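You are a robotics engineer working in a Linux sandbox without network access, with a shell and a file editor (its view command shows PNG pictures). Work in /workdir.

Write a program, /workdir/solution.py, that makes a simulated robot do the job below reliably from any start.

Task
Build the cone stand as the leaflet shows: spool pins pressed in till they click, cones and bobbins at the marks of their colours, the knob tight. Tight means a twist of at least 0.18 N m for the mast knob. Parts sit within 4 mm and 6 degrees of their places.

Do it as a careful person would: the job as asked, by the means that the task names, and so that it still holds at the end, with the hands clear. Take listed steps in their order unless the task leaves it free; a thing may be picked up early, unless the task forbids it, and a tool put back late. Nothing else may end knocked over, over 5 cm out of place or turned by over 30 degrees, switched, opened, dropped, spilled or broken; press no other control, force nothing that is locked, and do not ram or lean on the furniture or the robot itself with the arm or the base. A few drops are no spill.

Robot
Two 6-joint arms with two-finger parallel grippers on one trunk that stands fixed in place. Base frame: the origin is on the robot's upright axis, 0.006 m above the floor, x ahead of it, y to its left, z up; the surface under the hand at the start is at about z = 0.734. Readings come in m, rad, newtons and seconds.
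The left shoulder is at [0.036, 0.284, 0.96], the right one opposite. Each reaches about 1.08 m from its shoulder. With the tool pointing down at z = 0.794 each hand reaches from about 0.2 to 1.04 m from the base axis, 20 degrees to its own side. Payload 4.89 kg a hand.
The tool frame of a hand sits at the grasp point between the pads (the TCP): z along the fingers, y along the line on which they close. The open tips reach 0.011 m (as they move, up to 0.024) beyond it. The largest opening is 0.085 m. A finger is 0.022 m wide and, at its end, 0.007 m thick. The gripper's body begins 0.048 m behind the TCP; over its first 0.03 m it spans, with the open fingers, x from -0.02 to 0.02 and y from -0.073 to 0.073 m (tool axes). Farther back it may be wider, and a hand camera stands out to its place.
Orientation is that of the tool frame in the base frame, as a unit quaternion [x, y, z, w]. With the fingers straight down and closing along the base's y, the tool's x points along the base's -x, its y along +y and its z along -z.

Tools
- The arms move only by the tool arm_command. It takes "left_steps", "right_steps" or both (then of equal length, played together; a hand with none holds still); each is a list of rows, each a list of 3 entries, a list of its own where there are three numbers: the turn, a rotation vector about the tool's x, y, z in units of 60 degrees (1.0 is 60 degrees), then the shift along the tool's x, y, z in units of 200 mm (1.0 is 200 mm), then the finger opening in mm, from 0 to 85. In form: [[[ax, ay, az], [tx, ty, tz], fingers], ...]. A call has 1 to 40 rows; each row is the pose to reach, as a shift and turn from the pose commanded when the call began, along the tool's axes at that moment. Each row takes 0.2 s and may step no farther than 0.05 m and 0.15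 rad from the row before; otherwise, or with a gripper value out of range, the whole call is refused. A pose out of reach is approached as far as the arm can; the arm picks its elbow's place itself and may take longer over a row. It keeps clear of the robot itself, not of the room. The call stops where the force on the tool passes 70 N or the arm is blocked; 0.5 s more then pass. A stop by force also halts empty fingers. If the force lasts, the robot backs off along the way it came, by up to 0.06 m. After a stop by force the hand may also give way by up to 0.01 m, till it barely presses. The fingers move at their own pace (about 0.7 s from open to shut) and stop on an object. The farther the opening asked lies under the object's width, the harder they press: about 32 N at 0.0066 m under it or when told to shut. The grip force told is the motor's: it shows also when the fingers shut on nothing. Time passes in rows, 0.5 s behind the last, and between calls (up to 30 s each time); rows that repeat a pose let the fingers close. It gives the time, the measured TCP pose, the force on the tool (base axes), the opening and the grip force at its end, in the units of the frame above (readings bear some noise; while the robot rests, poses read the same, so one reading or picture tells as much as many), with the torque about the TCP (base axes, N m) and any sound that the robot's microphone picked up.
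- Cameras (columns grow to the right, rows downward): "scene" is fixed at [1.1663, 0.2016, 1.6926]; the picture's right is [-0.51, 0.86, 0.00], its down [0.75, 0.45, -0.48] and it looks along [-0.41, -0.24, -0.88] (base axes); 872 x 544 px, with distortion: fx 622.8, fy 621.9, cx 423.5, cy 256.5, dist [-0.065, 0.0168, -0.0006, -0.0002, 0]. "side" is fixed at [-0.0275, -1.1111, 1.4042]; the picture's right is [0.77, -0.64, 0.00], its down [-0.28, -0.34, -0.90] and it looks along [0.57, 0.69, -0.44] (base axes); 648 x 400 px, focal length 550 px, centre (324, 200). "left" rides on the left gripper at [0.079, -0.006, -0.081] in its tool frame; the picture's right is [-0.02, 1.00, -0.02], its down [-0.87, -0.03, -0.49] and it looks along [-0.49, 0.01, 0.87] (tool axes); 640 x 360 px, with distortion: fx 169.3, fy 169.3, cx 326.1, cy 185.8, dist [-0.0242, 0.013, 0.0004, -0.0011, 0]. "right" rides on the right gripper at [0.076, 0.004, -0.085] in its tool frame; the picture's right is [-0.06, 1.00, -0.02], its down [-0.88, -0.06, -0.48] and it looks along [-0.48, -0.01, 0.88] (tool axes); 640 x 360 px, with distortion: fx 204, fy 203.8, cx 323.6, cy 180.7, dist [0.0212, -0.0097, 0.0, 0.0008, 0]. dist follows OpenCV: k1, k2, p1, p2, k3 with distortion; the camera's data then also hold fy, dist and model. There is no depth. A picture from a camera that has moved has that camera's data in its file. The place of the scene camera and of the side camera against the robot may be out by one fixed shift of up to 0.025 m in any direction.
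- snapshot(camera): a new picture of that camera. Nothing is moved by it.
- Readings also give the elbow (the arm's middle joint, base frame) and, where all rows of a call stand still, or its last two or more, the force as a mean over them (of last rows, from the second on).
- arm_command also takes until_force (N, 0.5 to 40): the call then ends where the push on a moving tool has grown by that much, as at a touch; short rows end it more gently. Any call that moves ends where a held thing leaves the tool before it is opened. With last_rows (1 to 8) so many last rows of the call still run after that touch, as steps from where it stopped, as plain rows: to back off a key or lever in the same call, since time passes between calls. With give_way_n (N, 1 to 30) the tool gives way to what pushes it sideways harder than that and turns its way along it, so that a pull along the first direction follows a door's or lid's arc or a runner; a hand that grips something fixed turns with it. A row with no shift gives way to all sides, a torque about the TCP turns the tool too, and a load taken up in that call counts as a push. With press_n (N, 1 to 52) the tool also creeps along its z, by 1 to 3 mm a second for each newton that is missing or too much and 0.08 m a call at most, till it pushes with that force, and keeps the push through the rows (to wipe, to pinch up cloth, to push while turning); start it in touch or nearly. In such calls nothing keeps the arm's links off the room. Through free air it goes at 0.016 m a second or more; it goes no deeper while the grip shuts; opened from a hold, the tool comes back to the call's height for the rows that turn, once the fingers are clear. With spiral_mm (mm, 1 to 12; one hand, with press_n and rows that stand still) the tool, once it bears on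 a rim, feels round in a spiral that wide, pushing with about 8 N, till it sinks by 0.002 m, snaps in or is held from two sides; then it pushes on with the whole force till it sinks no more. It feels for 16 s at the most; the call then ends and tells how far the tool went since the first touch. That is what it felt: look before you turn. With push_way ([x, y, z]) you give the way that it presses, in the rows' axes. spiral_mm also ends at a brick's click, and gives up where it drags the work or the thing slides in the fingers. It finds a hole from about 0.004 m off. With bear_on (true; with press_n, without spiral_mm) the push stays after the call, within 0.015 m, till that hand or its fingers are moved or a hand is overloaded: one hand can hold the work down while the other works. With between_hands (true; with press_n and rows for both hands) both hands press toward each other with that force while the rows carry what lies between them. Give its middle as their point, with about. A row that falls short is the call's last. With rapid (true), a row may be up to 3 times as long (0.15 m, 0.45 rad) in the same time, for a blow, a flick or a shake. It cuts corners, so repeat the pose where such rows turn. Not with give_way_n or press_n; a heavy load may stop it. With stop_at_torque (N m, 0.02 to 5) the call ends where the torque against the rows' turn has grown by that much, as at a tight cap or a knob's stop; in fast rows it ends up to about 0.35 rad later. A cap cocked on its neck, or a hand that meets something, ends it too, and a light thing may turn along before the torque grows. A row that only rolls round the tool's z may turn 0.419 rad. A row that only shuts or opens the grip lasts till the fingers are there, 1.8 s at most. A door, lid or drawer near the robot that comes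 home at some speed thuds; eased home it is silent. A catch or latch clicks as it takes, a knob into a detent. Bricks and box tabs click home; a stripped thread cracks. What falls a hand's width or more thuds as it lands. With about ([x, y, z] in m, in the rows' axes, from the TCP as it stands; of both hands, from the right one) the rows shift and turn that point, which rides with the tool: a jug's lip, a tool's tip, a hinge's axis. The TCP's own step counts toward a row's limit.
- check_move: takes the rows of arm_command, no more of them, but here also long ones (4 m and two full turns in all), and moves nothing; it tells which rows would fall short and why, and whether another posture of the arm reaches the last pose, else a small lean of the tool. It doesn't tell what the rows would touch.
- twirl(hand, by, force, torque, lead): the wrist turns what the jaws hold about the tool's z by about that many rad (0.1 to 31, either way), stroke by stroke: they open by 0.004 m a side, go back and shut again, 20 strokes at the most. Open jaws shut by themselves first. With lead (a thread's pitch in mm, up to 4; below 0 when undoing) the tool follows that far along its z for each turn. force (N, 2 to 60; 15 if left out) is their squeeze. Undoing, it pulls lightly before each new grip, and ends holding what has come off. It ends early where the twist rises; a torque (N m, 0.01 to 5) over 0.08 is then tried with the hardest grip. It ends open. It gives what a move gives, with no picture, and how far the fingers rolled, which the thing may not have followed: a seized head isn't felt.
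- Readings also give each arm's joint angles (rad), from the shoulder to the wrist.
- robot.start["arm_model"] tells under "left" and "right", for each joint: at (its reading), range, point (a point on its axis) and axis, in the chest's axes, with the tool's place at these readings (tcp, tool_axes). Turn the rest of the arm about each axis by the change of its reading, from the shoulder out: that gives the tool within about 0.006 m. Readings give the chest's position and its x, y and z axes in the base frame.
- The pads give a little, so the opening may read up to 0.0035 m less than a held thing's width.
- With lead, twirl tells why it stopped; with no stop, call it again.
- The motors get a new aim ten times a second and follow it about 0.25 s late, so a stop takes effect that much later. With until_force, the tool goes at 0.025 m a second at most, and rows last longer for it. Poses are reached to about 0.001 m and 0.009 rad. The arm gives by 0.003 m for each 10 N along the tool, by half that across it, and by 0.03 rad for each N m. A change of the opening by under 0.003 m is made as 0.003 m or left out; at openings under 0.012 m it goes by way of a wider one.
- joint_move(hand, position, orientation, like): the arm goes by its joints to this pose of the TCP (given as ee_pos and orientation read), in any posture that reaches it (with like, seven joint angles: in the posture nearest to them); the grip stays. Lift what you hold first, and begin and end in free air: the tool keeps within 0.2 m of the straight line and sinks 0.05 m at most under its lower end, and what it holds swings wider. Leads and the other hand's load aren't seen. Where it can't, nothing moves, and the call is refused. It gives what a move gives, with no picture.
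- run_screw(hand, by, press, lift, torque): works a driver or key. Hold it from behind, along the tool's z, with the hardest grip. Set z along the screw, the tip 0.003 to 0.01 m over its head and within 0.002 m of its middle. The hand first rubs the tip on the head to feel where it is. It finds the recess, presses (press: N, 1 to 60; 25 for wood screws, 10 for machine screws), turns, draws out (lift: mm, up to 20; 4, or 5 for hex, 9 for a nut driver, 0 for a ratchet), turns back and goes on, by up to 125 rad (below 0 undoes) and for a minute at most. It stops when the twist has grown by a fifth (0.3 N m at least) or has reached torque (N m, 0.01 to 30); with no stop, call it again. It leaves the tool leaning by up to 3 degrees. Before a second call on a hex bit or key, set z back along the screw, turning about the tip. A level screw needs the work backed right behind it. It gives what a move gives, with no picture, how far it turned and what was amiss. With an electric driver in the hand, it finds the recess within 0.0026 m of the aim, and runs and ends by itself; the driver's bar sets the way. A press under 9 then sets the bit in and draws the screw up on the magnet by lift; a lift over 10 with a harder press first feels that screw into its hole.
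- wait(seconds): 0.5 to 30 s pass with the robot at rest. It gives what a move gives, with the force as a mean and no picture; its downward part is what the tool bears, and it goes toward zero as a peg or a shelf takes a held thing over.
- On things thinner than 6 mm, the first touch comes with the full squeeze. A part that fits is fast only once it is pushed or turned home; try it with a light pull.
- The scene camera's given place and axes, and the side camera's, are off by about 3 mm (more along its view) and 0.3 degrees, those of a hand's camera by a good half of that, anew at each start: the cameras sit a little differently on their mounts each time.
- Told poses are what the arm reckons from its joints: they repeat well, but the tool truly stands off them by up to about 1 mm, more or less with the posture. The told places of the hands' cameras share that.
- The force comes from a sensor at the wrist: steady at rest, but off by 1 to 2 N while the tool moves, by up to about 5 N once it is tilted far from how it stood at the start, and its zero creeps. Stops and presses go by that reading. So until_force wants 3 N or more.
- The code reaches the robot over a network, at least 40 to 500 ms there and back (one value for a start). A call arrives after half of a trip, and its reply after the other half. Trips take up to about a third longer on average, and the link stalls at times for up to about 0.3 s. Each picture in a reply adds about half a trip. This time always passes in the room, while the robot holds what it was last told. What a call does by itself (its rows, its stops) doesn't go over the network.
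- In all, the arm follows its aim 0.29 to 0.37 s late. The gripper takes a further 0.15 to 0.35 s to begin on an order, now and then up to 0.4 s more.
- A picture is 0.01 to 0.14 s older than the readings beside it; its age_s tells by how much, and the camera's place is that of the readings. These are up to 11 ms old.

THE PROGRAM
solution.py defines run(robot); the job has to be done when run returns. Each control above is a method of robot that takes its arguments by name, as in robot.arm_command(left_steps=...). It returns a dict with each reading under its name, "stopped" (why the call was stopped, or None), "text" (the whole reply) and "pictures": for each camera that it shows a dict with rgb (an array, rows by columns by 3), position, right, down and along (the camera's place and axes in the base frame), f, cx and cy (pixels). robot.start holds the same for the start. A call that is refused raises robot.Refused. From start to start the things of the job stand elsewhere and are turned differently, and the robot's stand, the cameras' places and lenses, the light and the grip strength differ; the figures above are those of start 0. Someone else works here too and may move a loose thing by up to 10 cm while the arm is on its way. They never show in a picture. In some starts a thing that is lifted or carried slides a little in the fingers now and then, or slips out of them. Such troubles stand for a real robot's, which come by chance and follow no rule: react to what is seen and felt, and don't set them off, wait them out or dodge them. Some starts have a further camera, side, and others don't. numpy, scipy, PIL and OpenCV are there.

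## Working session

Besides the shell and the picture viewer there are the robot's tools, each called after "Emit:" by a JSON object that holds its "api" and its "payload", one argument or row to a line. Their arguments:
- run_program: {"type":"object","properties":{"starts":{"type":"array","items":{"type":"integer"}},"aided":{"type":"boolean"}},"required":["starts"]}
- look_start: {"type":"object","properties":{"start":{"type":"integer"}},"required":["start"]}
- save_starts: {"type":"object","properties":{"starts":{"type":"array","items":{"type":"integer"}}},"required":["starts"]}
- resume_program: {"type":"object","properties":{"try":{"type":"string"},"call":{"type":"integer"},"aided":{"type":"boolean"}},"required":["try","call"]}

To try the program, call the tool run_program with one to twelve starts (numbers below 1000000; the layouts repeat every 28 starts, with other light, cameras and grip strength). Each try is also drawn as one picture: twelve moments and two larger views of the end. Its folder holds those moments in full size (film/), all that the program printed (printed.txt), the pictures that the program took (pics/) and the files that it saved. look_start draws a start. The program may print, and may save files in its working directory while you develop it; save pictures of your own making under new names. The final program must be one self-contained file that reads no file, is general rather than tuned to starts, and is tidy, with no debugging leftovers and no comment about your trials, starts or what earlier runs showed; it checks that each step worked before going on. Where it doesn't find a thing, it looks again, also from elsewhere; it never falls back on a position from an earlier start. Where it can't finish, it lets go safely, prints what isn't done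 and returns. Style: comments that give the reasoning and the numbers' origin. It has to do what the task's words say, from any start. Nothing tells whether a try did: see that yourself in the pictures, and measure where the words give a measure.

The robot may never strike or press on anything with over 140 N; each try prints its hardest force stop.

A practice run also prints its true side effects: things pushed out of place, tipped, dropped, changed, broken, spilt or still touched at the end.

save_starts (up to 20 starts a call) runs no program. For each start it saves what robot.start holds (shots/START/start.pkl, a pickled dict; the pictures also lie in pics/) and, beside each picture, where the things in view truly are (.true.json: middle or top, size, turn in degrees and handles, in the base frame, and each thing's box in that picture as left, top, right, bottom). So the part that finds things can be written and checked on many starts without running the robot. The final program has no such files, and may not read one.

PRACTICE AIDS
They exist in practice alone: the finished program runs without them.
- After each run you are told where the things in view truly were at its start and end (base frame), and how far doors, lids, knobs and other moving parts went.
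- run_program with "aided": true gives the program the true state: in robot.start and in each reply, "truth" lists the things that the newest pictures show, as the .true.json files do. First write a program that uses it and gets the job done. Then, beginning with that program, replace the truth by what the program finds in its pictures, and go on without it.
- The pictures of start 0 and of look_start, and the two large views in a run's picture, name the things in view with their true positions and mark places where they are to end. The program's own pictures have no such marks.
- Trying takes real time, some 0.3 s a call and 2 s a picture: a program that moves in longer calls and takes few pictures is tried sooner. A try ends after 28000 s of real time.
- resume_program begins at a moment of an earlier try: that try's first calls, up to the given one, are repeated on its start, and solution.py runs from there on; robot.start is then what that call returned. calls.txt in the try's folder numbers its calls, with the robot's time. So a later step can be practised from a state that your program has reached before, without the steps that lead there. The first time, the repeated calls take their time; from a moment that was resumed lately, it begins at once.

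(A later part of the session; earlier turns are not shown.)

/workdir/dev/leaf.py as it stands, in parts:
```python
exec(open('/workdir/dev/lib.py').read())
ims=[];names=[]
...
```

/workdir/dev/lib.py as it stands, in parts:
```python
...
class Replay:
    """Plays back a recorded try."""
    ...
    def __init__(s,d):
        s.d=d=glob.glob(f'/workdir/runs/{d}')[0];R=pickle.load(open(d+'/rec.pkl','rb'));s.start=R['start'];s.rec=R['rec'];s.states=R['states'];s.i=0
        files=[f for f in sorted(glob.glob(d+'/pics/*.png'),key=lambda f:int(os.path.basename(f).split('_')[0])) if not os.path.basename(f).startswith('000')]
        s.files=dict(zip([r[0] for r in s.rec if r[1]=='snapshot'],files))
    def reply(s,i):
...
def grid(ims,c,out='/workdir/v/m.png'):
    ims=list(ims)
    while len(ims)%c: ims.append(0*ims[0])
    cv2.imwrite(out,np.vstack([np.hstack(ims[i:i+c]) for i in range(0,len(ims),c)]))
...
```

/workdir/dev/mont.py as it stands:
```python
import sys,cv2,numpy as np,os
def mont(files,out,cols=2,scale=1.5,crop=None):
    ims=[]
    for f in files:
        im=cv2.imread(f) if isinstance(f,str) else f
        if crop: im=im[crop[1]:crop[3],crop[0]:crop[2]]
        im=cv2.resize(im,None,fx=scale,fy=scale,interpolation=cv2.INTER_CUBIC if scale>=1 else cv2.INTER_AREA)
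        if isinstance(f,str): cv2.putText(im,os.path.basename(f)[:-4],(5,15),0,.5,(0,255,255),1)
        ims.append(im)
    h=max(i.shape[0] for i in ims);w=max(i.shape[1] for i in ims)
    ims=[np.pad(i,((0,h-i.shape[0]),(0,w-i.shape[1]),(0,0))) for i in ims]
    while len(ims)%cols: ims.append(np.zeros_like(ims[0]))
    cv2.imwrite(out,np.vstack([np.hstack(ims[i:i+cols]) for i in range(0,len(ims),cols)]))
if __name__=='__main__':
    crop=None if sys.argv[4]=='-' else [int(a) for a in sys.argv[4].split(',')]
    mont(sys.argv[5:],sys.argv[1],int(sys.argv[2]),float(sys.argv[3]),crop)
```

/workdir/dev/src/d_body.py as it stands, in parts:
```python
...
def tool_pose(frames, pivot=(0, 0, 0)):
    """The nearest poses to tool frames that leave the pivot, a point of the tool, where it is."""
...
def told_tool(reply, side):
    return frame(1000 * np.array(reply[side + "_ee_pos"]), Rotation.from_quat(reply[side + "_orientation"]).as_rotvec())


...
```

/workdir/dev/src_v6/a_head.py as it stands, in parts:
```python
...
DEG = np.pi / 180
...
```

```bash
cd /workdir && sed -n 286,365p dev/src/g_job.py
```

```text
        return arm.look(wide=True)

    def look_round(self, arm, target, angles, distance):
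        """Pictures of a place from several (yaw, lean) in degrees, reckoned from the arm's own direction."""
        relief, bearing = Relief(self.scene), np.arctan2(*(target - arm.shoulder)[1::-1])
        return [self.look_from(arm, vantage(relief, arm, target, bearing + yaw * DEG, lean * DEG, distance))
                for yaw, lean in angles]

    def survey(self):
        """Finds what is tall, so that the hands can get close to the foot, and then the rest."""
        scene, wide = self.scene, self.overview(next(self.search_yaws))
        scene.find_foot(wide)
        scene.take_stock(TALL_THINGS, wide)
        self.find_lost()
        self.study_foot(wide)
        scene.take_stock(LOW_THINGS, wide)
        self.find_lost()
        scene.remember(wide)
        self.planner = Planner(scene, self.arms)
        return True

    def study_foot(self, wide):
        """Calibrates the cameras on close pictures of the foot from all sides, and reads the colours of its marks."""
        scene = self.scene
        angles = (130, -25), (70, 0), (0, 15), (-70, -20), (-130, 0)
        views = wide + [view for arm in self.arms for view in self.look_round(arm, scene.foot.middle, angles, 230)]
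        scene.calibrate(self.arms, views)
        self.marks = {"bobbin": scene.colours_of_marks(views, PEGS, 12.4, ("pink", "purple")),
                      "cone": scene.colours_of_marks(views, DOTS, 3, ("red", "yellow", "green", "blue"))}

    def renew_overview(self):
        self.find_lost()
        self.scene.remember(self.overview(0))
        return True

    def find_lost(self):
        """Looks for lost things round their last places, then all over the table."""
        scene = self.scene

        def missing():
            return [thing for thing in scene.things if thing.lost and thing.kind in (*ENTRIES, "foot")]

        for thing in scene.things:
            if thing.lost and thing.local is not None:
                place = np.r_[thing.middle[:2], scene.table] if thing.airborne else thing.middle
                arm = min(self.arms, key=lambda arm: norm(place - arm.shoulder) + norm(place - arm.pose[:3]))
                views = self.look_round(arm, place, ((0, -16), (70, 8), (-70, 8)), 290)
                # The nearest of the earlier pictures are taken again, so that what has changed stands out.
                nearest = sorted(scene.earlier_views, key=lambda view: norm(view.eye - place) + 1000 * ~view.sees(place[None])[0])
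                earlier = [view for view in scene.earlier_views if view in nearest[:7] and thing.kind in ENTRIES]
                views += [self.look_from(self.arms[view.side == "right"], tool_pose(view.tool)) for view in earlier]
                scene.find_lost(views, earlier, everywhere=False)
        if missing():
            scene.find_lost(self.overview(next(self.search_yaws)), scene.earlier_views, everywhere=True)
        if missing():
            raise Setback(f"the {missing()[0]} is not to be seen")
        # What is only in the way goes on being avoided where it was last seen.
        for thing in scene.things:
            if thing.lost and thing.local is not None:
                thing.lost, thing.alarms = False, thing.alarms + 1

    def glance(self, arm):
        view = arm.look()
        self.scene.refresh(view)
        return view

    def insist_on_known(self):
        for thing in self.scene.things:
            if thing.lost and thing.local is not None:
                raise Setback(f"the {thing} is not where it was")

    # ------------------------------------------------------------ picking and placing

    def grasp(self, move):
        """Looks at the part from just above it, lowers the fingers round it by feel and shuts them."""
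        arm, part, grip, planned = move.arm, move.part, move.grip, move.part.frame
        rise = headroom(part.shape, planned, move.pose, grip)
        arm.opening = min(arm.opening, grip.opening)
        self.travel(arm, raised(move.pose, rise))
        arm.fingers(grip.opening)
```

```bash
cd /workdir && cat dev/src/e_scene.py
```

```text
# ---------------------------------------------------------------- what is where

# What there is to find besides the foot; large and plain things first, as they hide and resemble the small ones.
TALL_THINGS = [("leaflet", None), ("rack", "wood"), ("mast", None), *[("pin", None)] * 4,
               *[("cone", colour) for colour in ("red", "yellow", "green", "blue")], ("carton", "teal")]
LOW_THINGS = [("bar", None), ("cradle", "wood"), *[("holder", None)] * 4, ("knob", "orange"),
              ("bobbin", "purple"), ("bobbin", "pink")]
# The parts in the leaflet's order. For each: how far above home it first meets what it goes onto or into; how
# near it has to get to count as threaded in; and how far aside it may be and still slip in, by play and chamfers.
ENTRIES = {"bobbin": (21, 11, 1.0), "pin": (16, 13, 2.0), "holder": (59, 25, 2.0), "cone": (55, 12, 3.0),
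           "mast": (30, 14, 1.0), "bar": (25, 5, 0.9), "knob": (13, 9.5, 1.0)}
# How far short of home a pin rests on its catch and the knob on the start of its thread.
PROUD = {"pin": 5, "knob": 6}
POSTS, WHEELS = ("pin", "mast"), ("bobbin", "knob")
# The turn after which a thing looks the same again; things not listed are round.
PERIODS = {"foot": 360, "rack": 360, "leaflet": 360, "bar": 180, "cradle": 180, "mast": 180}
# How things may stand, as (lift in mm, pitch and spin in degrees): the bar on its cradle, the mast on the rack's plate.
STANDING = {"bar": [(0, 0, 0), (0, 3, 0), (14, 0, 0), (0, 6, 0)], "mast": [(4, 0, spin) for spin in range(0, 180, 30)]}
# The other ways in which parts rest, as (pitch, spin, yaw): cone and holder lie on their two widest rims.
# They also serve for setting a part down between two grips; an upturned bar is turned over by way of its end.
FALLEN = {"bobbin": [(90, 0)], "knob": [(90, 0)], "pin": [(90, 0)], "mast": [(90, 90), (90, 0)],
          "holder": [(112, 0), (180, 0)], "cone": [(95.5, 0), (180, 0)], "bar": [(90, 0), (90, 90, 90), (180, 0)]}
# All of the table that the arms can get at, and a strip behind it for what they might bump into.
WORK_AREA = np.array([(450.0, -800.0), (1200.0, 760.0)])
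BACKDROP = np.array([(0.0, 0.0), (180.0, 0.0)])
# A sighting's merit is mostly over 0.55 where a thing truly is. A search through clutter gets up to
# about 0.35, and a look at the place that a thing has left stays under 0.2.
FOUND, GONE = 0.46, 0.28

Sighting = namedtuple("Sighting", "merit share frame shape parent", defaults=[None])


class Thing:
    """A thing and where it is believed to be: on the table, or relative to a parent thing or arm."""

    def __init__(self, kind, colour, shape):
        self.kind, self.colour, self.shape = kind, colour, shape
        self.parent = self.local = None
        # Its frame in the scene's earlier views.
        self.former = None
        self.lost, self.alarms = True, 0
        # Held or just dropped: its frame then marks no obstacle.
        self.airborne = False

    def __str__(self):
        return f"{self.colour} {self.kind}" if self.kind in ("cone", "bobbin") else self.kind

    @property
    def frame(self):
        return self.parent.frame @ self.local if self.parent else self.local

    @frame.setter
    def frame(self, pose):
        self.local = inv(self.parent.frame) @ pose if self.parent else pose

    def attach(self, parent, pose=None):
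        """Puts the thing at a pose; without one it is let go where it is, and falls."""
        self.airborne = pose is None or isinstance(parent, Arm)
        pose = self.frame if pose is None else pose
        self.parent = parent
        self.frame = pose

    @property
    def middle(self):
        return apply(self.frame, self.shape.height / 2 * UP)

    @property
    def solids(self):
        return [solid.moved(self.frame) for solid in self.shape.solids]

    def room(self, table):
        """The solids to keep clear of. A lost part may stand anywhere near its last place, even on a boss."""
        solids = [] if self.airborne else self.solids
        if self.kind in ENTRIES and (self.lost or isinstance(self.parent, Thing) and self.parent.lost):
            levels = table, table + BOSS_TOP + self.shape.height
            solids.append(Solid(np.vstack([circle(110, z, self.middle[:2]) for z in levels])))
        return solids


def upright(pose):
    return tilt(pose) < 30 * DEG


def resting(shape, z, pitch, spin, yaw=0, slope=0.0):
    """The frame of a shape that rests at a height with its middle over the origin."""
    pose = frame(turn=(0, slope, 0)) @ frame(turn=yaw * DEG * UP) @ frame(turn=(0, pitch * DEG, 0))
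    pose = pose @ frame(-shape.height / 2 * UP, spin * DEG * UP)
    return frame((z - apply(pose, shape.corners)[:, 2].min()) * UP) @ pose


def extent(shape, pose):
    """How far a shape reaches out from its middle, seen from above."""
    return norm((apply(pose, shape.corners) - apply(pose, shape.height / 2 * UP))[:, :2], axis=1).max()


def freedom(thing, pose, span, propped=False):
    """How far a thing that is believed to be within span mm may be off in x, y, z, yaw, roll and pitch."""
    turn = span / max(extent(thing.shape, pose), 20)
    # The bar may lie on its cradle with one end or both, and a fallen part on anything.
    lift, slope = (span, turn) if propped or thing.kind == "bar" else (0.1, 1e-4)
    return span, span, lift, turn if thing.kind in PERIODS or not upright(pose) else 1e-4, slope, slope


def convincing(sightings, share=1.0, merit=FOUND):
    """The sightings that pass these marks, with a little more merit the more views show them."""
    return [seen._replace(merit=seen.merit + 0.03 * min(seen.share, 4)) for seen in sightings
            if seen.merit > merit and seen.share > share]


class Seat:
    """Where a part belongs: a frame on a base thing, or without a base a spot on the table."""

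    def __init__(self, kind, base, local, scale=1.0, colour=None):
        self.kind, self.colour, self.base, self.local = kind, colour, base, local
        self.depth, self.threaded = scale * np.array(ENTRIES[kind][:2]) if base else (0, 12)
        self.proud = PROUD.get(kind, 0) if base else 0
        self.part = None

    def frame(self, rise=0.0):
        """The part's frame when it is that far short of home."""
        return frame(rise * UP) @ (self.base.frame @ self.local if self.base else self.local)

    def fill(self, part):
        part.attach(self.base, self.frame(self.proud))
        self.part = part

    def clinch(self):
        """Notes that the part has been driven all the way home."""
        self.proud = 0
        self.fill(self.part)

    def lose(self, reason):
        """Notes that the part is not in the seat after all, and gives the setback to raise."""
        part, self.part = self.part, None
        part.attach(None, part.frame)
        part.lost = True
        return Setback(f"the {part} {reason}")

    def takes(self, thing):
        return thing.kind == self.kind and self.colour in (None, thing.colour)

    def holds(self, pose):
        """Whether a part at this frame is in the seat, well inside the task's 4 mm and 6 degrees."""
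        off = inv(self.frame()) @ pose
        askew = abs(wrap(heading(off), np.pi)) if self.kind in PERIODS else 0
        return norm(off[:2, 3]) < 3 and -3 < off[2, 3] < 3 + self.proud and max(tilt(off), askew) < 5 * DEG


class Scene:
    """The things on the table, kept up to date from the pictures."""

    def __init__(self):
        self.table = self.scale = self.foot = None
        self.things, self.seats, self.earlier_views = [], [], []
        # For each failed grasp the hand's pose and the part's supposed tilt, so that the next try differs.
        self.failures = np.zeros((0, 6))
        # The height up to which a hand has met something unseen on its way.
        self.unsafe = 0.0
        # How many mm the views may disagree by, until the cameras are calibrated.
        self.play = 1.5

    def all(self, kind):
        return [thing for thing in self.things if thing.kind == kind]

    def known(self, but=()):
        return [thing for thing in self.things if not thing.lost and thing not in but]

    def loose(self):
        return [thing for thing in self.known([seat.part for seat in self.seats]) if thing.kind in ENTRIES]

    def blockers(self, thing):
        return [solid for other in self.known([thing]) if other.kind != "carton" for solid in other.solids]

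    def miss(self, part, pose):
        """Notes that a hand could not take a part at a pose. For one in the rack, first the rack is looked for."""
        part.lost = self.doubt(part.shape, part.frame) > 0
        (part.parent or part).lost = True
        self.failures = np.vstack([self.failures, (*pose, tilt(part.frame))])

    def doubt(self, shape, pose):
        """What a sighting loses in merit for the grasps that have failed on its like."""
        gaps = norm(self.failures[:, None, :2] - apply(pose, shape.surface)[:, :2], axis=2).min(1)
        return 0.1 * ((gaps < 8) & (abs(self.failures[:, 5] - tilt(pose)) < 0.5)).sum()

    def sight(self, thing, views, span, pose=None, shape=None):
        """Fits a thing to the views within span (mm, or all six freedoms) of a pose, by default its own."""
        pose, shape = thing.frame if pose is None else pose, shape or thing.shape
        blockers = self.blockers(thing)
        if not len(shape.lines):
            return Sighting(likeness(shape, pose, thing.colour, views, blockers), len(views), pose, shape)
        spread = freedom(thing, pose, span) if np.isscalar(span) else span
        match = fit(shape, lambda values, _: nudged(pose, values), spread, views, blockers,
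                    play=self.play if len(views) > 1 else 0.05)
        refined = nudged(pose, match.values)
        alike = likeness(shape, refined, thing.colour, views, blockers)
        # The spots add a little to the edges' score. Without any likeness, as under a glare,
        # clear edges keep a thing from being missed, but are never enough to find it.
        merit = (match.score + 0.4 * min(alike, 0.5)) * np.clip(alike / 0.12, 0, 1)
        return Sighting(max(merit, min(match.score - 0.2, FOUND)), match.share, refined, shape)

    def find_foot(self, views):
        """Finds the foot, and from it the table's height and the kit's scale."""
        sweep, nominal, found = Sweep(views), foot_shape(1), []
        # The task gives the table at 734 mm, give or take 10, and sizes that differ by some percent.
        for scale, z in itertools.product((0.96, 1.04), (732, 744)):
            for pose in sweep.candidates(WORK_AREA, foot_shape(scale), None, frame(z * UP), np.arange(90) * 4 * DEG, 3):
                match = fit(nominal, lambda values, _: nudged(pose, values[:4]) @ zoom(scale + values[4]),
                            (3, 3, 5, 0.03, 0.025), views, play=self.play)
                found.append((match.score * min(match.share / 2, 1), nudged(pose, match.values[:4]), scale + match.values[4]))
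        score, pose, self.scale = max(found, key=lambda entry: entry[0])
        if score < GONE:
            raise Setback("the foot is not to be seen")
        self.table = pose[2, 3]
        self.foot = Thing("foot", None, shapes_of("foot", self.scale)[0])
        self.foot.frame, self.foot.lost = pose, False
        self.things = [self.foot]

    def take_stock(self, inventory, views):
        self.things += [Thing(kind, colour, shapes_of(kind, self.scale)[0]) for kind, colour in inventory]
        self.find_lost(views, [], everywhere=True)

    def remember(self, views):
        """Keeps views of the whole table, against which a fallen part stands out later."""
        self.earlier_views = views
        for thing in self.things:
            thing.former = thing.frame

    def find_lost(self, views, earlier, everywhere):
        """Gives each lost thing the best place in these views that no known thing takes up."""
        sweep = Sweep(views)
        for thing in self.things:
            if not thing.lost:
                continue
            area = self.area_for(thing, everywhere)
            # A place that another thing has taken is hidden by it.
            guesses = [seen for seen in self.standing_guesses(thing, views, sweep, area) if seen.share > 0.6]
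            # At first sight a part is looked for on another face only if no upright one is left.
            if thing.kind in ENTRIES and (thing.local is not None or not guesses):
                guesses += self.fallen_guesses(thing, views, sweep.since(earlier), area)
            guesses = [seen for seen in guesses if not self.counted(thing.kind, seen)]
            merits = [seen.merit - self.doubt(seen.shape, seen.frame) - self.staleness(thing, seen, earlier) for seen in guesses]
            # A doubtful place will do in the last resort.
            if max(merits, default=0) > (GONE if everywhere else FOUND):
                seen = guesses[np.argmax(merits)]
                unmoved = thing.local is not None and norm((seen.frame - thing.frame)[:3, 3]) < 3
                thing.shape, thing.lost, thing.alarms = seen.shape, False, (thing.alarms + 1) * unmoved
                thing.attach(seen.parent, seen.frame)

    def counted(self, kind, seen):
        """Whether a sighting is of a part that is known already, such as a pin that stands a little askew."""
        middle = apply(seen.frame, seen.shape.height / 2 * UP)
        return any(other.kind == kind and norm((other.middle - middle)[:2]) < 8 for other in self.known())

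    def staleness(self, thing, seen, earlier):
        """What a part's sighting loses in merit because its edges were there before it, on something else."""
        if not earlier or thing.kind not in ENTRIES or norm((seen.frame - thing.former)[:2, 3]) < 8:
            return 0
        return max(self.sight(thing, earlier, 0.5, seen.frame).merit - 0.15, 0)

    def area_for(self, thing, everywhere):
        rack, = self.all("rack")
        if thing.local is None and thing.kind == "mast" and not rack.lost:
            return apply(rack.frame, self.scale * np.array(RACK_MAST))[:2] + np.array([[-70.0], [70.0]])
        if thing.local is None or everywhere:
            return WORK_AREA + BACKDROP * (thing.kind in ("leaflet", "carton"))
        # A co-worker moves things by up to 100 mm.
        return thing.middle[:2] + (130 + max(thing.shape.radius, thing.shape.height)) * np.array([[-1], [1]])

    def candidates(self, thing, views, sweep, area, shape, rest, period):
        """Rough frames at which a shape may rest in a given way. A step of yaw moves its far end by 7 mm."""
        yaws = np.arange(-period / 2 * DEG, period / 2 * DEG, min(7 / extent(shape, rest), 0.3))
        blockers = self.blockers(thing)
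        for pose in sweep.candidates(area, shape, thing.colour, rest, yaws, 12):
            overlap = buried(apply(pose, shape.surface[::3]), blockers, 3).mean()
            if (overlap < 0.1 or thing.kind == "carton") and likeness(shape, pose, thing.colour, views, blockers) > 0.06:
                yield pose

    def standing_guesses(self, thing, views, sweep, area):
        """The sightings of a thing in the rack, at its last place, or as it may stand at the start."""
        rack, = self.all("rack")
        for slot in {"pin": RACK_PINS, "mast": [RACK_MAST]}.get(thing.kind, []) if not rack.lost else []:
            pose = rack.frame @ frame(self.scale * np.array(slot))
            if thing.local is None or norm((pose - thing.frame)[:2, 3]) < 8:
                # Bright metal hardly shows against the rack. A pin is taken to be in its hole till the
                # fingers miss it; the mast, which may also stand beside its socket, has to show faintly.
                seen = self.sight(thing, views, 0.7, pose)
                if thing.kind == "pin" or seen.merit > GONE:
                    yield seen._replace(merit=max(seen.merit + 0.2, FOUND + 0.05), parent=rack)
        if thing.local is not None and not thing.airborne:
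            yield from convincing([self.sight(thing, views, 3)], 0.6)
        # A lone pin is too like the pegs and corners about it; it is only found by what has changed.
        for shape in shapes_of(thing.kind, self.scale) if thing.kind != "pin" else []:
            for lift, pitch, spin in STANDING.get(thing.kind, [(0, 0, 0)]):
                # The leaflet faces the robot.
                period = 360 if pitch else {**PERIODS, "leaflet": 90, "mast": 1}.get(thing.kind, 1)
                poses = self.candidates(thing, views, sweep, area, shape, resting(shape, self.table + lift, pitch, spin), period)
                yield from convincing(self.sight(thing, views, 3, pose, shape) for pose in poses)

    def fallen_guesses(self, thing, views, sweep, area):
        """The sightings of a part that has fallen into a seat, or lies in any way on the table or on other things."""
        shape, blockers = thing.shape, self.blockers(thing)
        poses = [seat.frame(seat.proud) for seat in self.seats if seat.kind == thing.kind and not seat.part]
        poses = [pose for pose in poses if norm(pose[:2, 3] - thing.middle[:2]) < 15]
        # The steps in the scene are the foot's plate, 14 mm high, and the bosses and the rack, 13 mm more.
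        for angles, (lift, rise) in itertools.product([(0, 0), *FALLEN[thing.kind]],
                                                      [*itertools.product((0, PLATE_TOP), (0, 15, -15)), (27, 0)]):
            length = np.ptp(apply(resting(shape, 0, *angles), shape.corners)[:, 0])
            if length > 40 or not rise:
                rest = resting(shape, self.table + lift * self.scale, *angles, slope=rise / (0.75 * length))
                period = 360 if angles[0] % 180 or rise else PERIODS.get(thing.kind, 1)
                poses += [pose for pose in self.candidates(thing, views, sweep, area, shape, rest, period)
                          if not lift or buried(apply(pose, shape.surface) - 5 * UP, blockers, -3).any()]
        for pose in poses:
            level = propped = self.sight(thing, views, 3, pose)
            for _ in range(2):
                if propped.merit > 0.2:
                    propped = self.sight(thing, views, freedom(thing, pose, 3, propped=True), propped.frame)
            # A fit that is free to tilt gains up to 0.08 from that freedom alone.
            yield from convincing([level, propped._replace(merit=propped.merit - 0.08)], 1, FOUND - 0.12)

    def calibrate(self, arms, views):
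        """Finds how each camera truly sits, from the foot seen all round and from the pads in the pictures.

        The told places are off by some 2 mm, more than the fits of the kit allow.
        """
        def place(values, view):
            own = values[5:].reshape(2, 9)[[arm.side for arm in arms].index(view.side)]
            error = view.camera @ inv(frame(own[:3], own[3:6])) @ inv(view.camera)
            return error @ frame(own[6:]) @ nudged(self.foot.frame, values[:4]) @ zoom(self.scale + values[4])

        # The foot's pose and scale; then for each arm the camera's shift and turn and the arm's own error.
        spread = (3, 3, 3, 0.01, 0.01) + (1.7, 1.7, 2.2, 0.003, 0.003, 0.003, 0.4, 0.4, 0.4) * 2
        nominal, blockers = foot_shape(1), self.blockers(self.foot)
        values = fit(nominal, place, spread, views, blockers, roam=0.4, rounds=4).values
        traces = [Trace(nominal, place, values, view, blockers) for view in views]
        if any(trace.share > 0.5 and trace.agreement().mean() < 0.2 for trace in traces):
            raise Setback("the pictures disagree about the foot's place")
        self.foot.frame = nudged(self.foot.frame, values[:4])
        for arm, own in zip(arms, values[5:].reshape(2, 9)):
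            arm.camera_error = arm.camera_error @ frame(own[:3], own[3:6])
            its_views = [view for view in views if view.side == arm.side]
            for view in its_views:
                view.camera = view.camera @ frame(own[:3], own[3:6])
            pads = fit(pad_edges(arm.width), lambda shift, view: view.tool @ frame(shift), (1.5, 1.5, 1.5),
                       [view.without_hand() for view in its_views], play=0.1)
            arm.pad_error = arm.pad_error @ frame(pads.values)
        scale, self.scale, self.table, self.play = self.scale, self.scale + values[4], self.table + values[2], 0.4
        for thing in self.things:
            thing.shape = shapes_of(thing.kind, self.scale)[shapes_of(thing.kind, scale).index(thing.shape)]
        for thing in self.known([self.foot]):
            if thing.parent:
                thing.local[:3, 3] *= self.scale / scale
            else:
                thing.frame = self.sight(thing, views, 2, frame(values[2] * UP) @ thing.frame).frame

    def refresh(self, view):
        """Marks as lost what should be in plain view in a picture and isn't, or fits far better a little aside.

        After two false alarms a thing is taken to be merely hard to see.
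        """
        for thing in self.known():
            if thing.parent or thing.kind == "carton" or thing.alarms >= 2 or norm(thing.middle - view.eye) > 420:
                continue
            seen = self.sight(thing, [view], 0.7)
            if seen.share > (0.25 if thing is self.foot else 0.6) and seen.merit < FOUND + 0.1:
                thing.lost = seen.merit < GONE or self.sight(thing, [view], 4).merit > seen.merit + 0.2

    def colours_of_marks(self, views, places, radius, colours):
        """Which of the colours each of the foot's marks bears."""
        shapes = [Shape(self.scale).mark(circle(radius, PLATE_TOP, at), paint=1) for at in places]
        table = [[likeness(shape, self.foot.frame, colour, views, self.blockers(self.foot)) for colour in colours]
                 for shape in shapes]
        return [colours[index] for index in linear_sum_assignment(np.array(table), maximize=True)[1]]
```

```bash
cd /workdir && cat dev/sec dev/sm dev/lg; ls runs/020_start186 runs/020_start186/film; awk -F'[][ ]' '$2>=205 && $2<=265' runs/020_start186/log.txt | cut -c1-230
```

```text
#!/bin/bash
# sec RUN FROM TO [width] [all]: log lines between two calls
awk -v a=$2 -v b=$3 '{n=substr($1,2)+0} n>=a && n<=b' /workdir/runs/$1/log.txt | grep -v -e "${5:-cmd}" | sed 's/  */ /g; s/ cpu [0-9]*//; s/refresh.*MISSED/MISSED/' | grep -v refresh | cut -c1-${4:-150}
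#!/bin/bash
# sm RUNNO -> summary of each try of a run
for d in /workdir/runs/$1_*; do b=$(basename $d); echo "== $b"; /workdir/dev/lg $b | grep -e SETBACK -e Traceback -e Error -e END -e TIGHT -e TWISTS -e THUMB -e thud -e crack -e 'THREAD.*calls [3-9]' -e 'THREAD.*calls [0-9][0-9]' -e '-> None' | cut -c1-150; done
#!/bin/bash
# lg run  -> compact log
cat /workdir/runs/$1/log.txt | sed "s/ as at a touch//; s/until_force/uf/; s/stop_at_torque/sat/; s/l changed by as much as was asked; the comman/TOUCH/"
runs/020_start186:
calls.txt
film
film.png
log.txt
pics
printed.txt
rec.pkl
solution.py

runs/020_start186/film:
00_0s.png
01_35s.png
02_86s.png
03_166s.png
04_211s.png
05_302s.png
06_376s.png
07_520s.png
08_656s.png
09_905s.png
10_1064s.png
11_1211s.png
[206 600s]   refresh foo 65/21/0.3 lea 103/34/1.1 con 98/100/0.7 con 103/100/0.7 con 87/42/0.9 con 111/29/0.5 kno 89/100/0.5 foot 
[206 600s]   grip [ 0.04 -0.    0.  ] s0.64 sh0.64 [0.79 0.01 0.  ] s0.66 sh0.65 
[207 608s]   cmd {'until_force': 5} l changed by as much as was asked; the comman  z 0.8115 F [1.0, 1.1, -1.1] Tz 0.06 w 0.0325
[207 608s]   THREAD holder calls 1 gap -0.0
[210 611s]   refresh lea 104/29/0.5 con 99/97/0.7 con 103/100/0.3 kno 87/100/0.6 foot 
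[210 611s]   confirm holder m0.59 sh0.95 [0.59 0.55 0.49] t0.1 
[210 611s] MOVE left red cone cost 0.1 yaw -15 lean 6 grip [-1.  0. 87.] -> pin [834.  -3. 775.] cpu 174
[214 628s]   refresh foo 70/38/1.0 con 95/100/1.2 con 75/74/0.5 con 95/95/0.4 con 97/50/0.8 bar 75/79/0.6 cra 77/80/1.0 kno 85/100/0.2 foot 
[215 632s]   cmd {'until_force': 7} -  z 0.8275 F [0.6, -0.5, 0.3] Tz 0.03 w 0.0623
[217 636s]   picked w 47.6 of 47.5 merit 0.95 
[219 639s]   refresh foo 81/49/0.6 con 96/100/1.3 con 92/100/1.2 cra 86/41/1.0 foot 
[219 639s]   grip [-0.37 -0.01 -0.  ] s0.61 sh0.93 [-0.6   0.02 -0.  ] s0.62 sh0.92 
[220 647s]   cmd {'until_force': 5} l changed by as much as was asked; the comman  z 0.8633 F [1.3, -0.2, 0.7] Tz 0.02 w 0.0476
[220 647s]   THREAD cone calls 1 gap 0.1
[223 650s]   refresh foo 82/49/0.2 lea 96/27/0.8 con 97/100/1.0 con 92/100/0.9 cra 90/40/1.2 foot 
[223 650s]   confirm red cone m0.90 sh1.00 [ 0.51 -0.17  0.  ] t0.1 
[223 650s] MOVE left yellow cone cost 0.5 yaw -30 lean 12 grip [-2.  0. 87.] -> pin [833. -83. 775.] cpu 178
[225 656s]   refresh foo 82/38/1.0 lea 94/28/0.8 con 95/100/1.5 con 101/100/1.2 cra 83/33/0.5 kno 42/22/0.7 foot 
[226 661s]   cmd {'until_force': 7} -  z 0.8278 F [1.0, -0.7, 0.1] Tz 0.04 w 0.0621
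[228 665s]   picked w 46.7 of 47.5 merit 0.96 
[230 670s]   refresh foo 81/35/0.6 lea 96/56/0.8 foot 
[230 670s]   grip [-0.89  0.11 -0.  ] s0.53 sh0.91 [-1.4   0.12 -0.  ] s0.54 sh0.90 
[231 678s]   cmd {'until_force': 5} l changed by as much as was asked; the comman  z 0.8639 F [0.5, -1.2, 0.0] Tz 0.05 w 0.0467
[231 678s]   THREAD cone calls 1 gap 0.3
[234 681s]   refresh foo 84/40/0.4 lea 86/70/0.7 foot 
[234 681s]   confirm yellow cone m0.83 sh1.00 [-0.02 -0.12  0.06] t0.1 
[234 681s] MOVE right green cone cost 0.0 yaw 30 lean 0 grip [ 0.  0. 86.] -> pin [ 832. -164.  775.] cpu 180
[240 699s]   refresh foo 89/27/0.4 con 102/100/0.7 con 68/70/0.7 bar 76/43/0.5 cra 79/56/0.2 kno 96/100/0.8 foot 
[241 704s]   cmd {'until_force': 7} -  z 0.8266 F [-0.5, 0.7, -0.2] Tz 0.01 w 0.0623
[243 708s]   picked w 48.7 of 47.5 merit 1.02 
[245 714s]   refresh foo 95/35/0.5 lea 88/68/2.2 rac 103/37/1.2 kno 94/100/0.3 foot 
[245 714s]   grip [-0.11  0.09 -0.  ] s0.69 sh0.96 [-0.13  0.09 -0.  ] s0.69 sh0.96 
[246 721s]   cmd {'until_force': 5} l changed by as much as was asked; the comman  z 0.862 F [-0.1, -0.3, -0.6] Tz 0.0 w 0.0487
[246 721s]   THREAD cone calls 1 gap -0.0
[249 725s]   refresh foo 91/43/0.7 lea 78/68/1.7 rac 104/36/1.1 kno 93/100/0.7 foot 
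[249 725s]   confirm green cone m0.95 sh1.00 [-0.62  0.64 -0.32] t0.2 
[249 725s] MOVE right blue cone cost 1.4 yaw -135 lean -24 grip [ 5.  0. 88.] -> pin [ 831. -245.  775.] cpu 181
[252 734s]   refresh lea 102/55/2.0 con 100/100/0.8 bar 82/76/0.8 cra 90/81/1.4 foot 
[253 739s]   cmd {'until_force': 7} -  z 0.8283 F [0.3, 0.7, 0.6] Tz -0.02 w 0.0615
[255 743s]   picked w 48.4 of 47.5 merit 1.00 
[258 750s]   refresh foo 87/44/0.8 lea 102/43/1.5 rac 91/39/0.9 foot 
[258 750s]   grip [ 0.06 -0.12 -0.  ] s0.71 sh1.00 [ 0.16 -0.12 -0.  ] s0.71 sh1.00 
[259 758s]   cmd {'until_force': 5} l changed by as much as was asked; the comman  z 0.8642 F [-0.5, 0.7, -0.6] Tz 0.02 w 0.0484
[259 758s]   THREAD cone calls 1 gap 0.3
[262 762s]   refresh foo 88/46/0.8 lea 101/38/1.3 rac 89/47/1.0 foot 
[262 762s]   confirm blue cone m0.98 sh1.00 [-0.32 -0.56 -0.23] t0.1 
```

```bash
cd /workdir && export OMP_NUM_THREADS=1 && cat > /tmp/a.py <<'E'
exec(open('/workdir/dev/lib.py').read())
r=Replay('020_start186')
ns=[n for n in sorted(r.files) if 223<=n<=305]
print(ns)
ims=[]
for n in ns:
    im=cv2.imread(r.files[n]);im=cv2.resize(im,(480,270));cv2.putText(im,str(n),(5,20),0,.7,(0,0,255),2);ims.append(im)
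grid(ims[:24],4)
for n,name,kw,o in r.rec:
    if 220<=n<=330 and name!='snapshot':
        if o.get('heard') or o['stopped'] or max(norm(o['left_force']),norm(o['right_force']))>3: print(n,o['time_s'],o.get('heard'),(o['stopped'] or '')[:50],o['left_force'],o['right_force'])
E
python /tmp/a.py
```

```text
[223, 225, 230, 234, 240, 245, 249, 252, 258, 262, 267, 269, 271, 273, 275, 277, 281, 283, 285, 287, 289, 291, 293, 298, 302]
220 646.8 None stopped in row 29 (left hand): the force on the to [1.3, -0.2, 0.7] [0.8, 0.8, -0.3]
231 677.8 None stopped in row 29 (left hand): the force on the to [0.5, -1.2, 0.0] [-0.1, 0.2, -0.5]
246 721.4 None stopped in row 29 (right hand): the force on the t [0.1, -0.2, -0.4] [-0.1, -0.3, -0.6]
256 748.3 None  [0.6, -0.9, -0.5] [-0.2, 0.5, -3.3]
259 757.9 None stopped in row 29 (right hand): the force on the t [0.3, -1.1, -0.2] [-0.5, 0.7, -0.6]
299 842.9 None stopped in row 28 (right hand): the force on the t [0.1, -0.3, -0.1] [0.1, -0.2, 1.7]
314 887.3 None stopped in row 27 (right hand): the force on the t [0.8, -0.6, -0.2] [0.0, 1.2, -0.5]
327 918.8 None stopped in row 17 (right hand): the force on the t [0.3, -1.1, -0.4] [0.0, -0.1, 0.6]<string>:46: DeprecationWarning: Pickle, copy, and deepcopy support will be removed from itertools in Python 3.14.
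```

View /workdir/v/m.png

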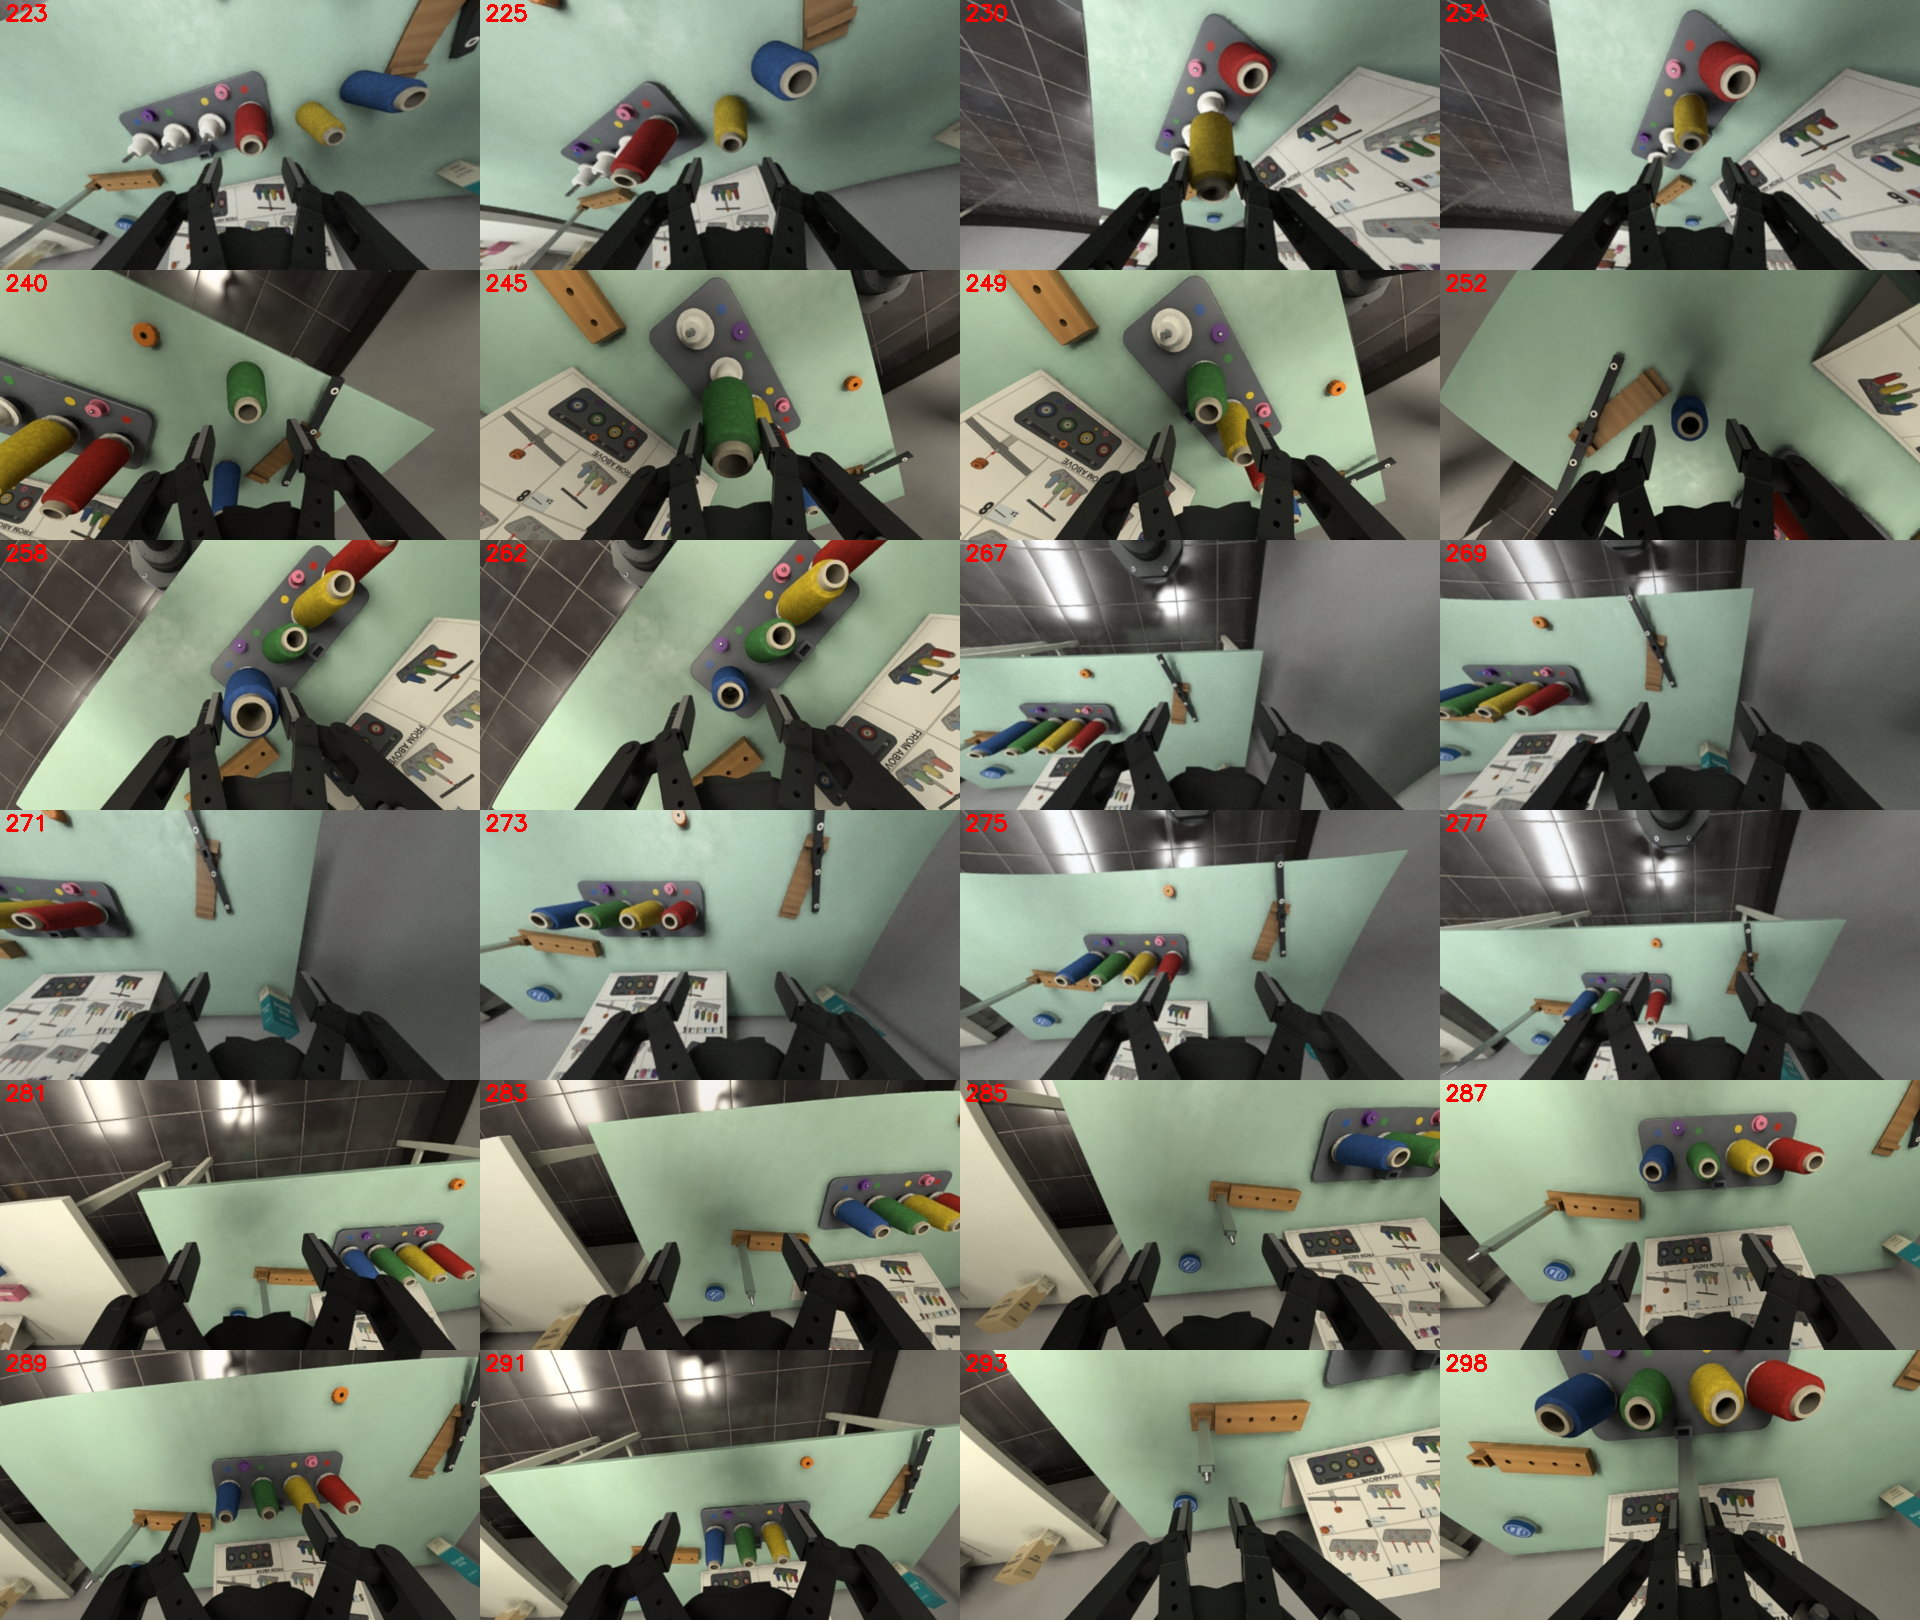

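```bash
cd /workdir && export OMP_NUM_THREADS=1 && cat > /tmp/a.py <<'E'
exec(open('/workdir/dev/lib.py').read())
r=Replay('020_start186')
ns=[n for n in sorted(r.files) if 300<=n]
print(ns)
ims=[]
for n in ns:
    im=cv2.imread(r.files[n]);cv2.putText(im,str(n),(5,20),0,.7,(0,0,255),2);ims.append(im)
grid(ims[:6],3)
for n,name,kw,o in r.rec:
    if 299<=n<=322 and name!='snapshot':
        print(n,o['time_s'],[ (k,len(v)) if 'steps' in k else (k,v) for k,v in kw.items()],tool_pose(told_tool(o,'right'))/[1,1,1,DEG,DEG],o['right_force'],o['right_elbow'],o['right_gripper_width'])
E
python /tmp/a.py 2>&1 | grep -v Deprec; dev/sec 020_start186 290 330 220
```

```text
[302, 306, 313, 317, 321, 326, 330, 332, 416]
299 842.9 [('right_steps', 31), ('until_force', 5)] [ 887.7  -125.    911.     -0.7    11.93] [0.1, -0.2, 1.7] [0.392, -0.3451, 1.2139] 0.0188
300 844.7 [('right_steps', 2)] [ 887.8  -125.    911.     -0.7    11.93] [0.0, -0.2, 1.0] [0.392, -0.3451, 1.2139] 0.0316
301 846.7 [('right_steps', 5)] [ 887.5  -125.2  1002.5    -0.7    11.93] [-0.1, 0.3, 0.4] [0.3829, -0.347, 1.2269] 0.0316
303 854.0 [('right_steps', 22)] [ 712.6   198.3  1002.2   160.87  -12.48] [-0.6, -0.1, 0.8] [0.3591, -0.1799, 1.143] 0.0316
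304 857.5 [('right_steps', 13)] [ 705.5   302.1   831.4  -162.51  -18.29] [0.0, 0.3, 1.2] [0.358, -0.1409, 1.077] 0.0316
305 859.5 [('right_steps', 2)] [ 705.5   302.1   831.6  -162.51  -18.29] [0.0, 0.2, 1.2] [0.359, -0.141, 1.077] 0.0348
307 863.3 [('right_steps', 8), ('until_force', 7)] [ 706.    301.3   783.1  -162.45  -17.66] [-0.3, 0.1, 1.6] [0.363, -0.1371, 1.055] 0.0348
308 865.3 [('right_steps', 2)] [ 706.1   301.3   783.3  -162.45  -17.66] [-0.1, 0.3, 1.6] [0.363, -0.1371, 1.055] 0.0209
309 866.9 [('right_steps', 3)] [ 705.7   300.9   831.9  -162.45  -17.55] [-0.4, 0.0, 0.3] [0.36, -0.1411, 1.074] 0.0209
310 872.7 [('right_steps', 22)] [ 701.4    90.4  1004.5    95.6   -19.41] [-0.5, -0.9, 0.4] [0.3669, -0.204, 1.16] 0.0209
311 878.1 [('right_steps', 22)] [ 864.4  -102.   1005.1   -68.34  -23.52] [0.2, 0.2, -2.0] [0.4351, -0.3709, 1.1549] 0.0209
312 879.9 [('right_steps', 4)] [ 889.6  -130.3  1005.2   -90.63  -23.83] [-0.3, 0.3, -1.6] [0.4071, -0.389, 1.203] 0.0209
314 887.3 [('right_steps', 31), ('until_force', 5)] [ 890.6  -130.8   956.    -90.58  -23.83] [0.0, 1.2, -0.5] [0.4071, -0.389, 1.203] 0.0209
315 889.3 [('right_steps', 2)] [ 890.6  -130.8   956.    -90.58  -23.83] [-0.1, 1.2, -0.9] [0.4071, -0.389, 1.203] 0.0339
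316 891.0 [('right_steps', 3)] [ 890.7  -130.5   989.8   -90.63  -23.83] [0.2, 0.8, -1.1] [0.4081, -0.3889, 1.202] 0.0339
318 898.0 [('right_steps', 22)] [640.9    1.8  958.2   29.57   5.89] [-0.7, -0.6, 0.7] [0.2509, -0.323, 1.3272] 0.0339
319 900.1 [('right_steps', 6)] [640.8    3.2  805.    29.57   5.89] [-0.5, 0.6, 0.6] [0.3082, -0.2959, 1.282] 0.0339
320 901.9 [('right_steps', 2)] [640.9    3.2  805.1   29.57   5.89] [-0.2, 0.9, 0.5] [0.3082, -0.2959, 1.282] 0.042
322 905.1 [('right_steps', 6), ('until_force', 7)] [640.1    1.7  767.9   29.01   6.23] [0.1, 0.1, 0.5] [0.323, -0.29, 1.2671] 0.042
[291 816s] MOVE right mast cost 0.3 yaw -8 lean 12 grip [ -0. -3. 156.] -> foot [ 890. -125. 754.]
[296 831s] picked w 18.8 of 18.7 merit 1.00 
[298 835s] grip [0.05 0.15 0. ] s0.52 sh0.85 [0.19 0.16 0. ] s0.52 sh0.85 
[299 843s] THREAD mast calls 1 gap 0.3
[302 847s] confirm mast m0.56 sh0.90 [-0.01 -0.05 -0.12] t0.0 
[302 847s] MOVE right bar cost 1.6 yaw 198 lean -18 grip [ 6. 0. 29.] -> mast [ 890. -125. 925.]
[309 867s] picked w 20.9 of 20.2 merit 0.84 
[313 880s] grip [ 0.08 -0.39 0. ] s0.56 sh0.64 [ 0.53 -0.36 0.01] s0.58 sh0.64 
[314 887s] THREAD bar calls 1 gap 0.7
[317 891s] confirm bar m0.88 sh0.83 [-0.08 0.3 0.73] t0.1 
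[317 891s] MOVE right knob cost 0.3 yaw 29 lean 6 grip [-1. 0. 27.] -> mast [ 890. -125. 938.]
[324 909s] picked w 28.1 of 27.2 merit 1.01 
[326 913s] grip [-0.12 0.13 -0. ] s0.48 sh0.67 [-0.32 0.15 -0. ] s0.47 sh0.67 
[327 919s] THREAD knob calls 1 gap 6.6
[330 922s] confirm knob m0.91 sh1.00 [-0.27 0.03 -0.3 ] t0.1 
```

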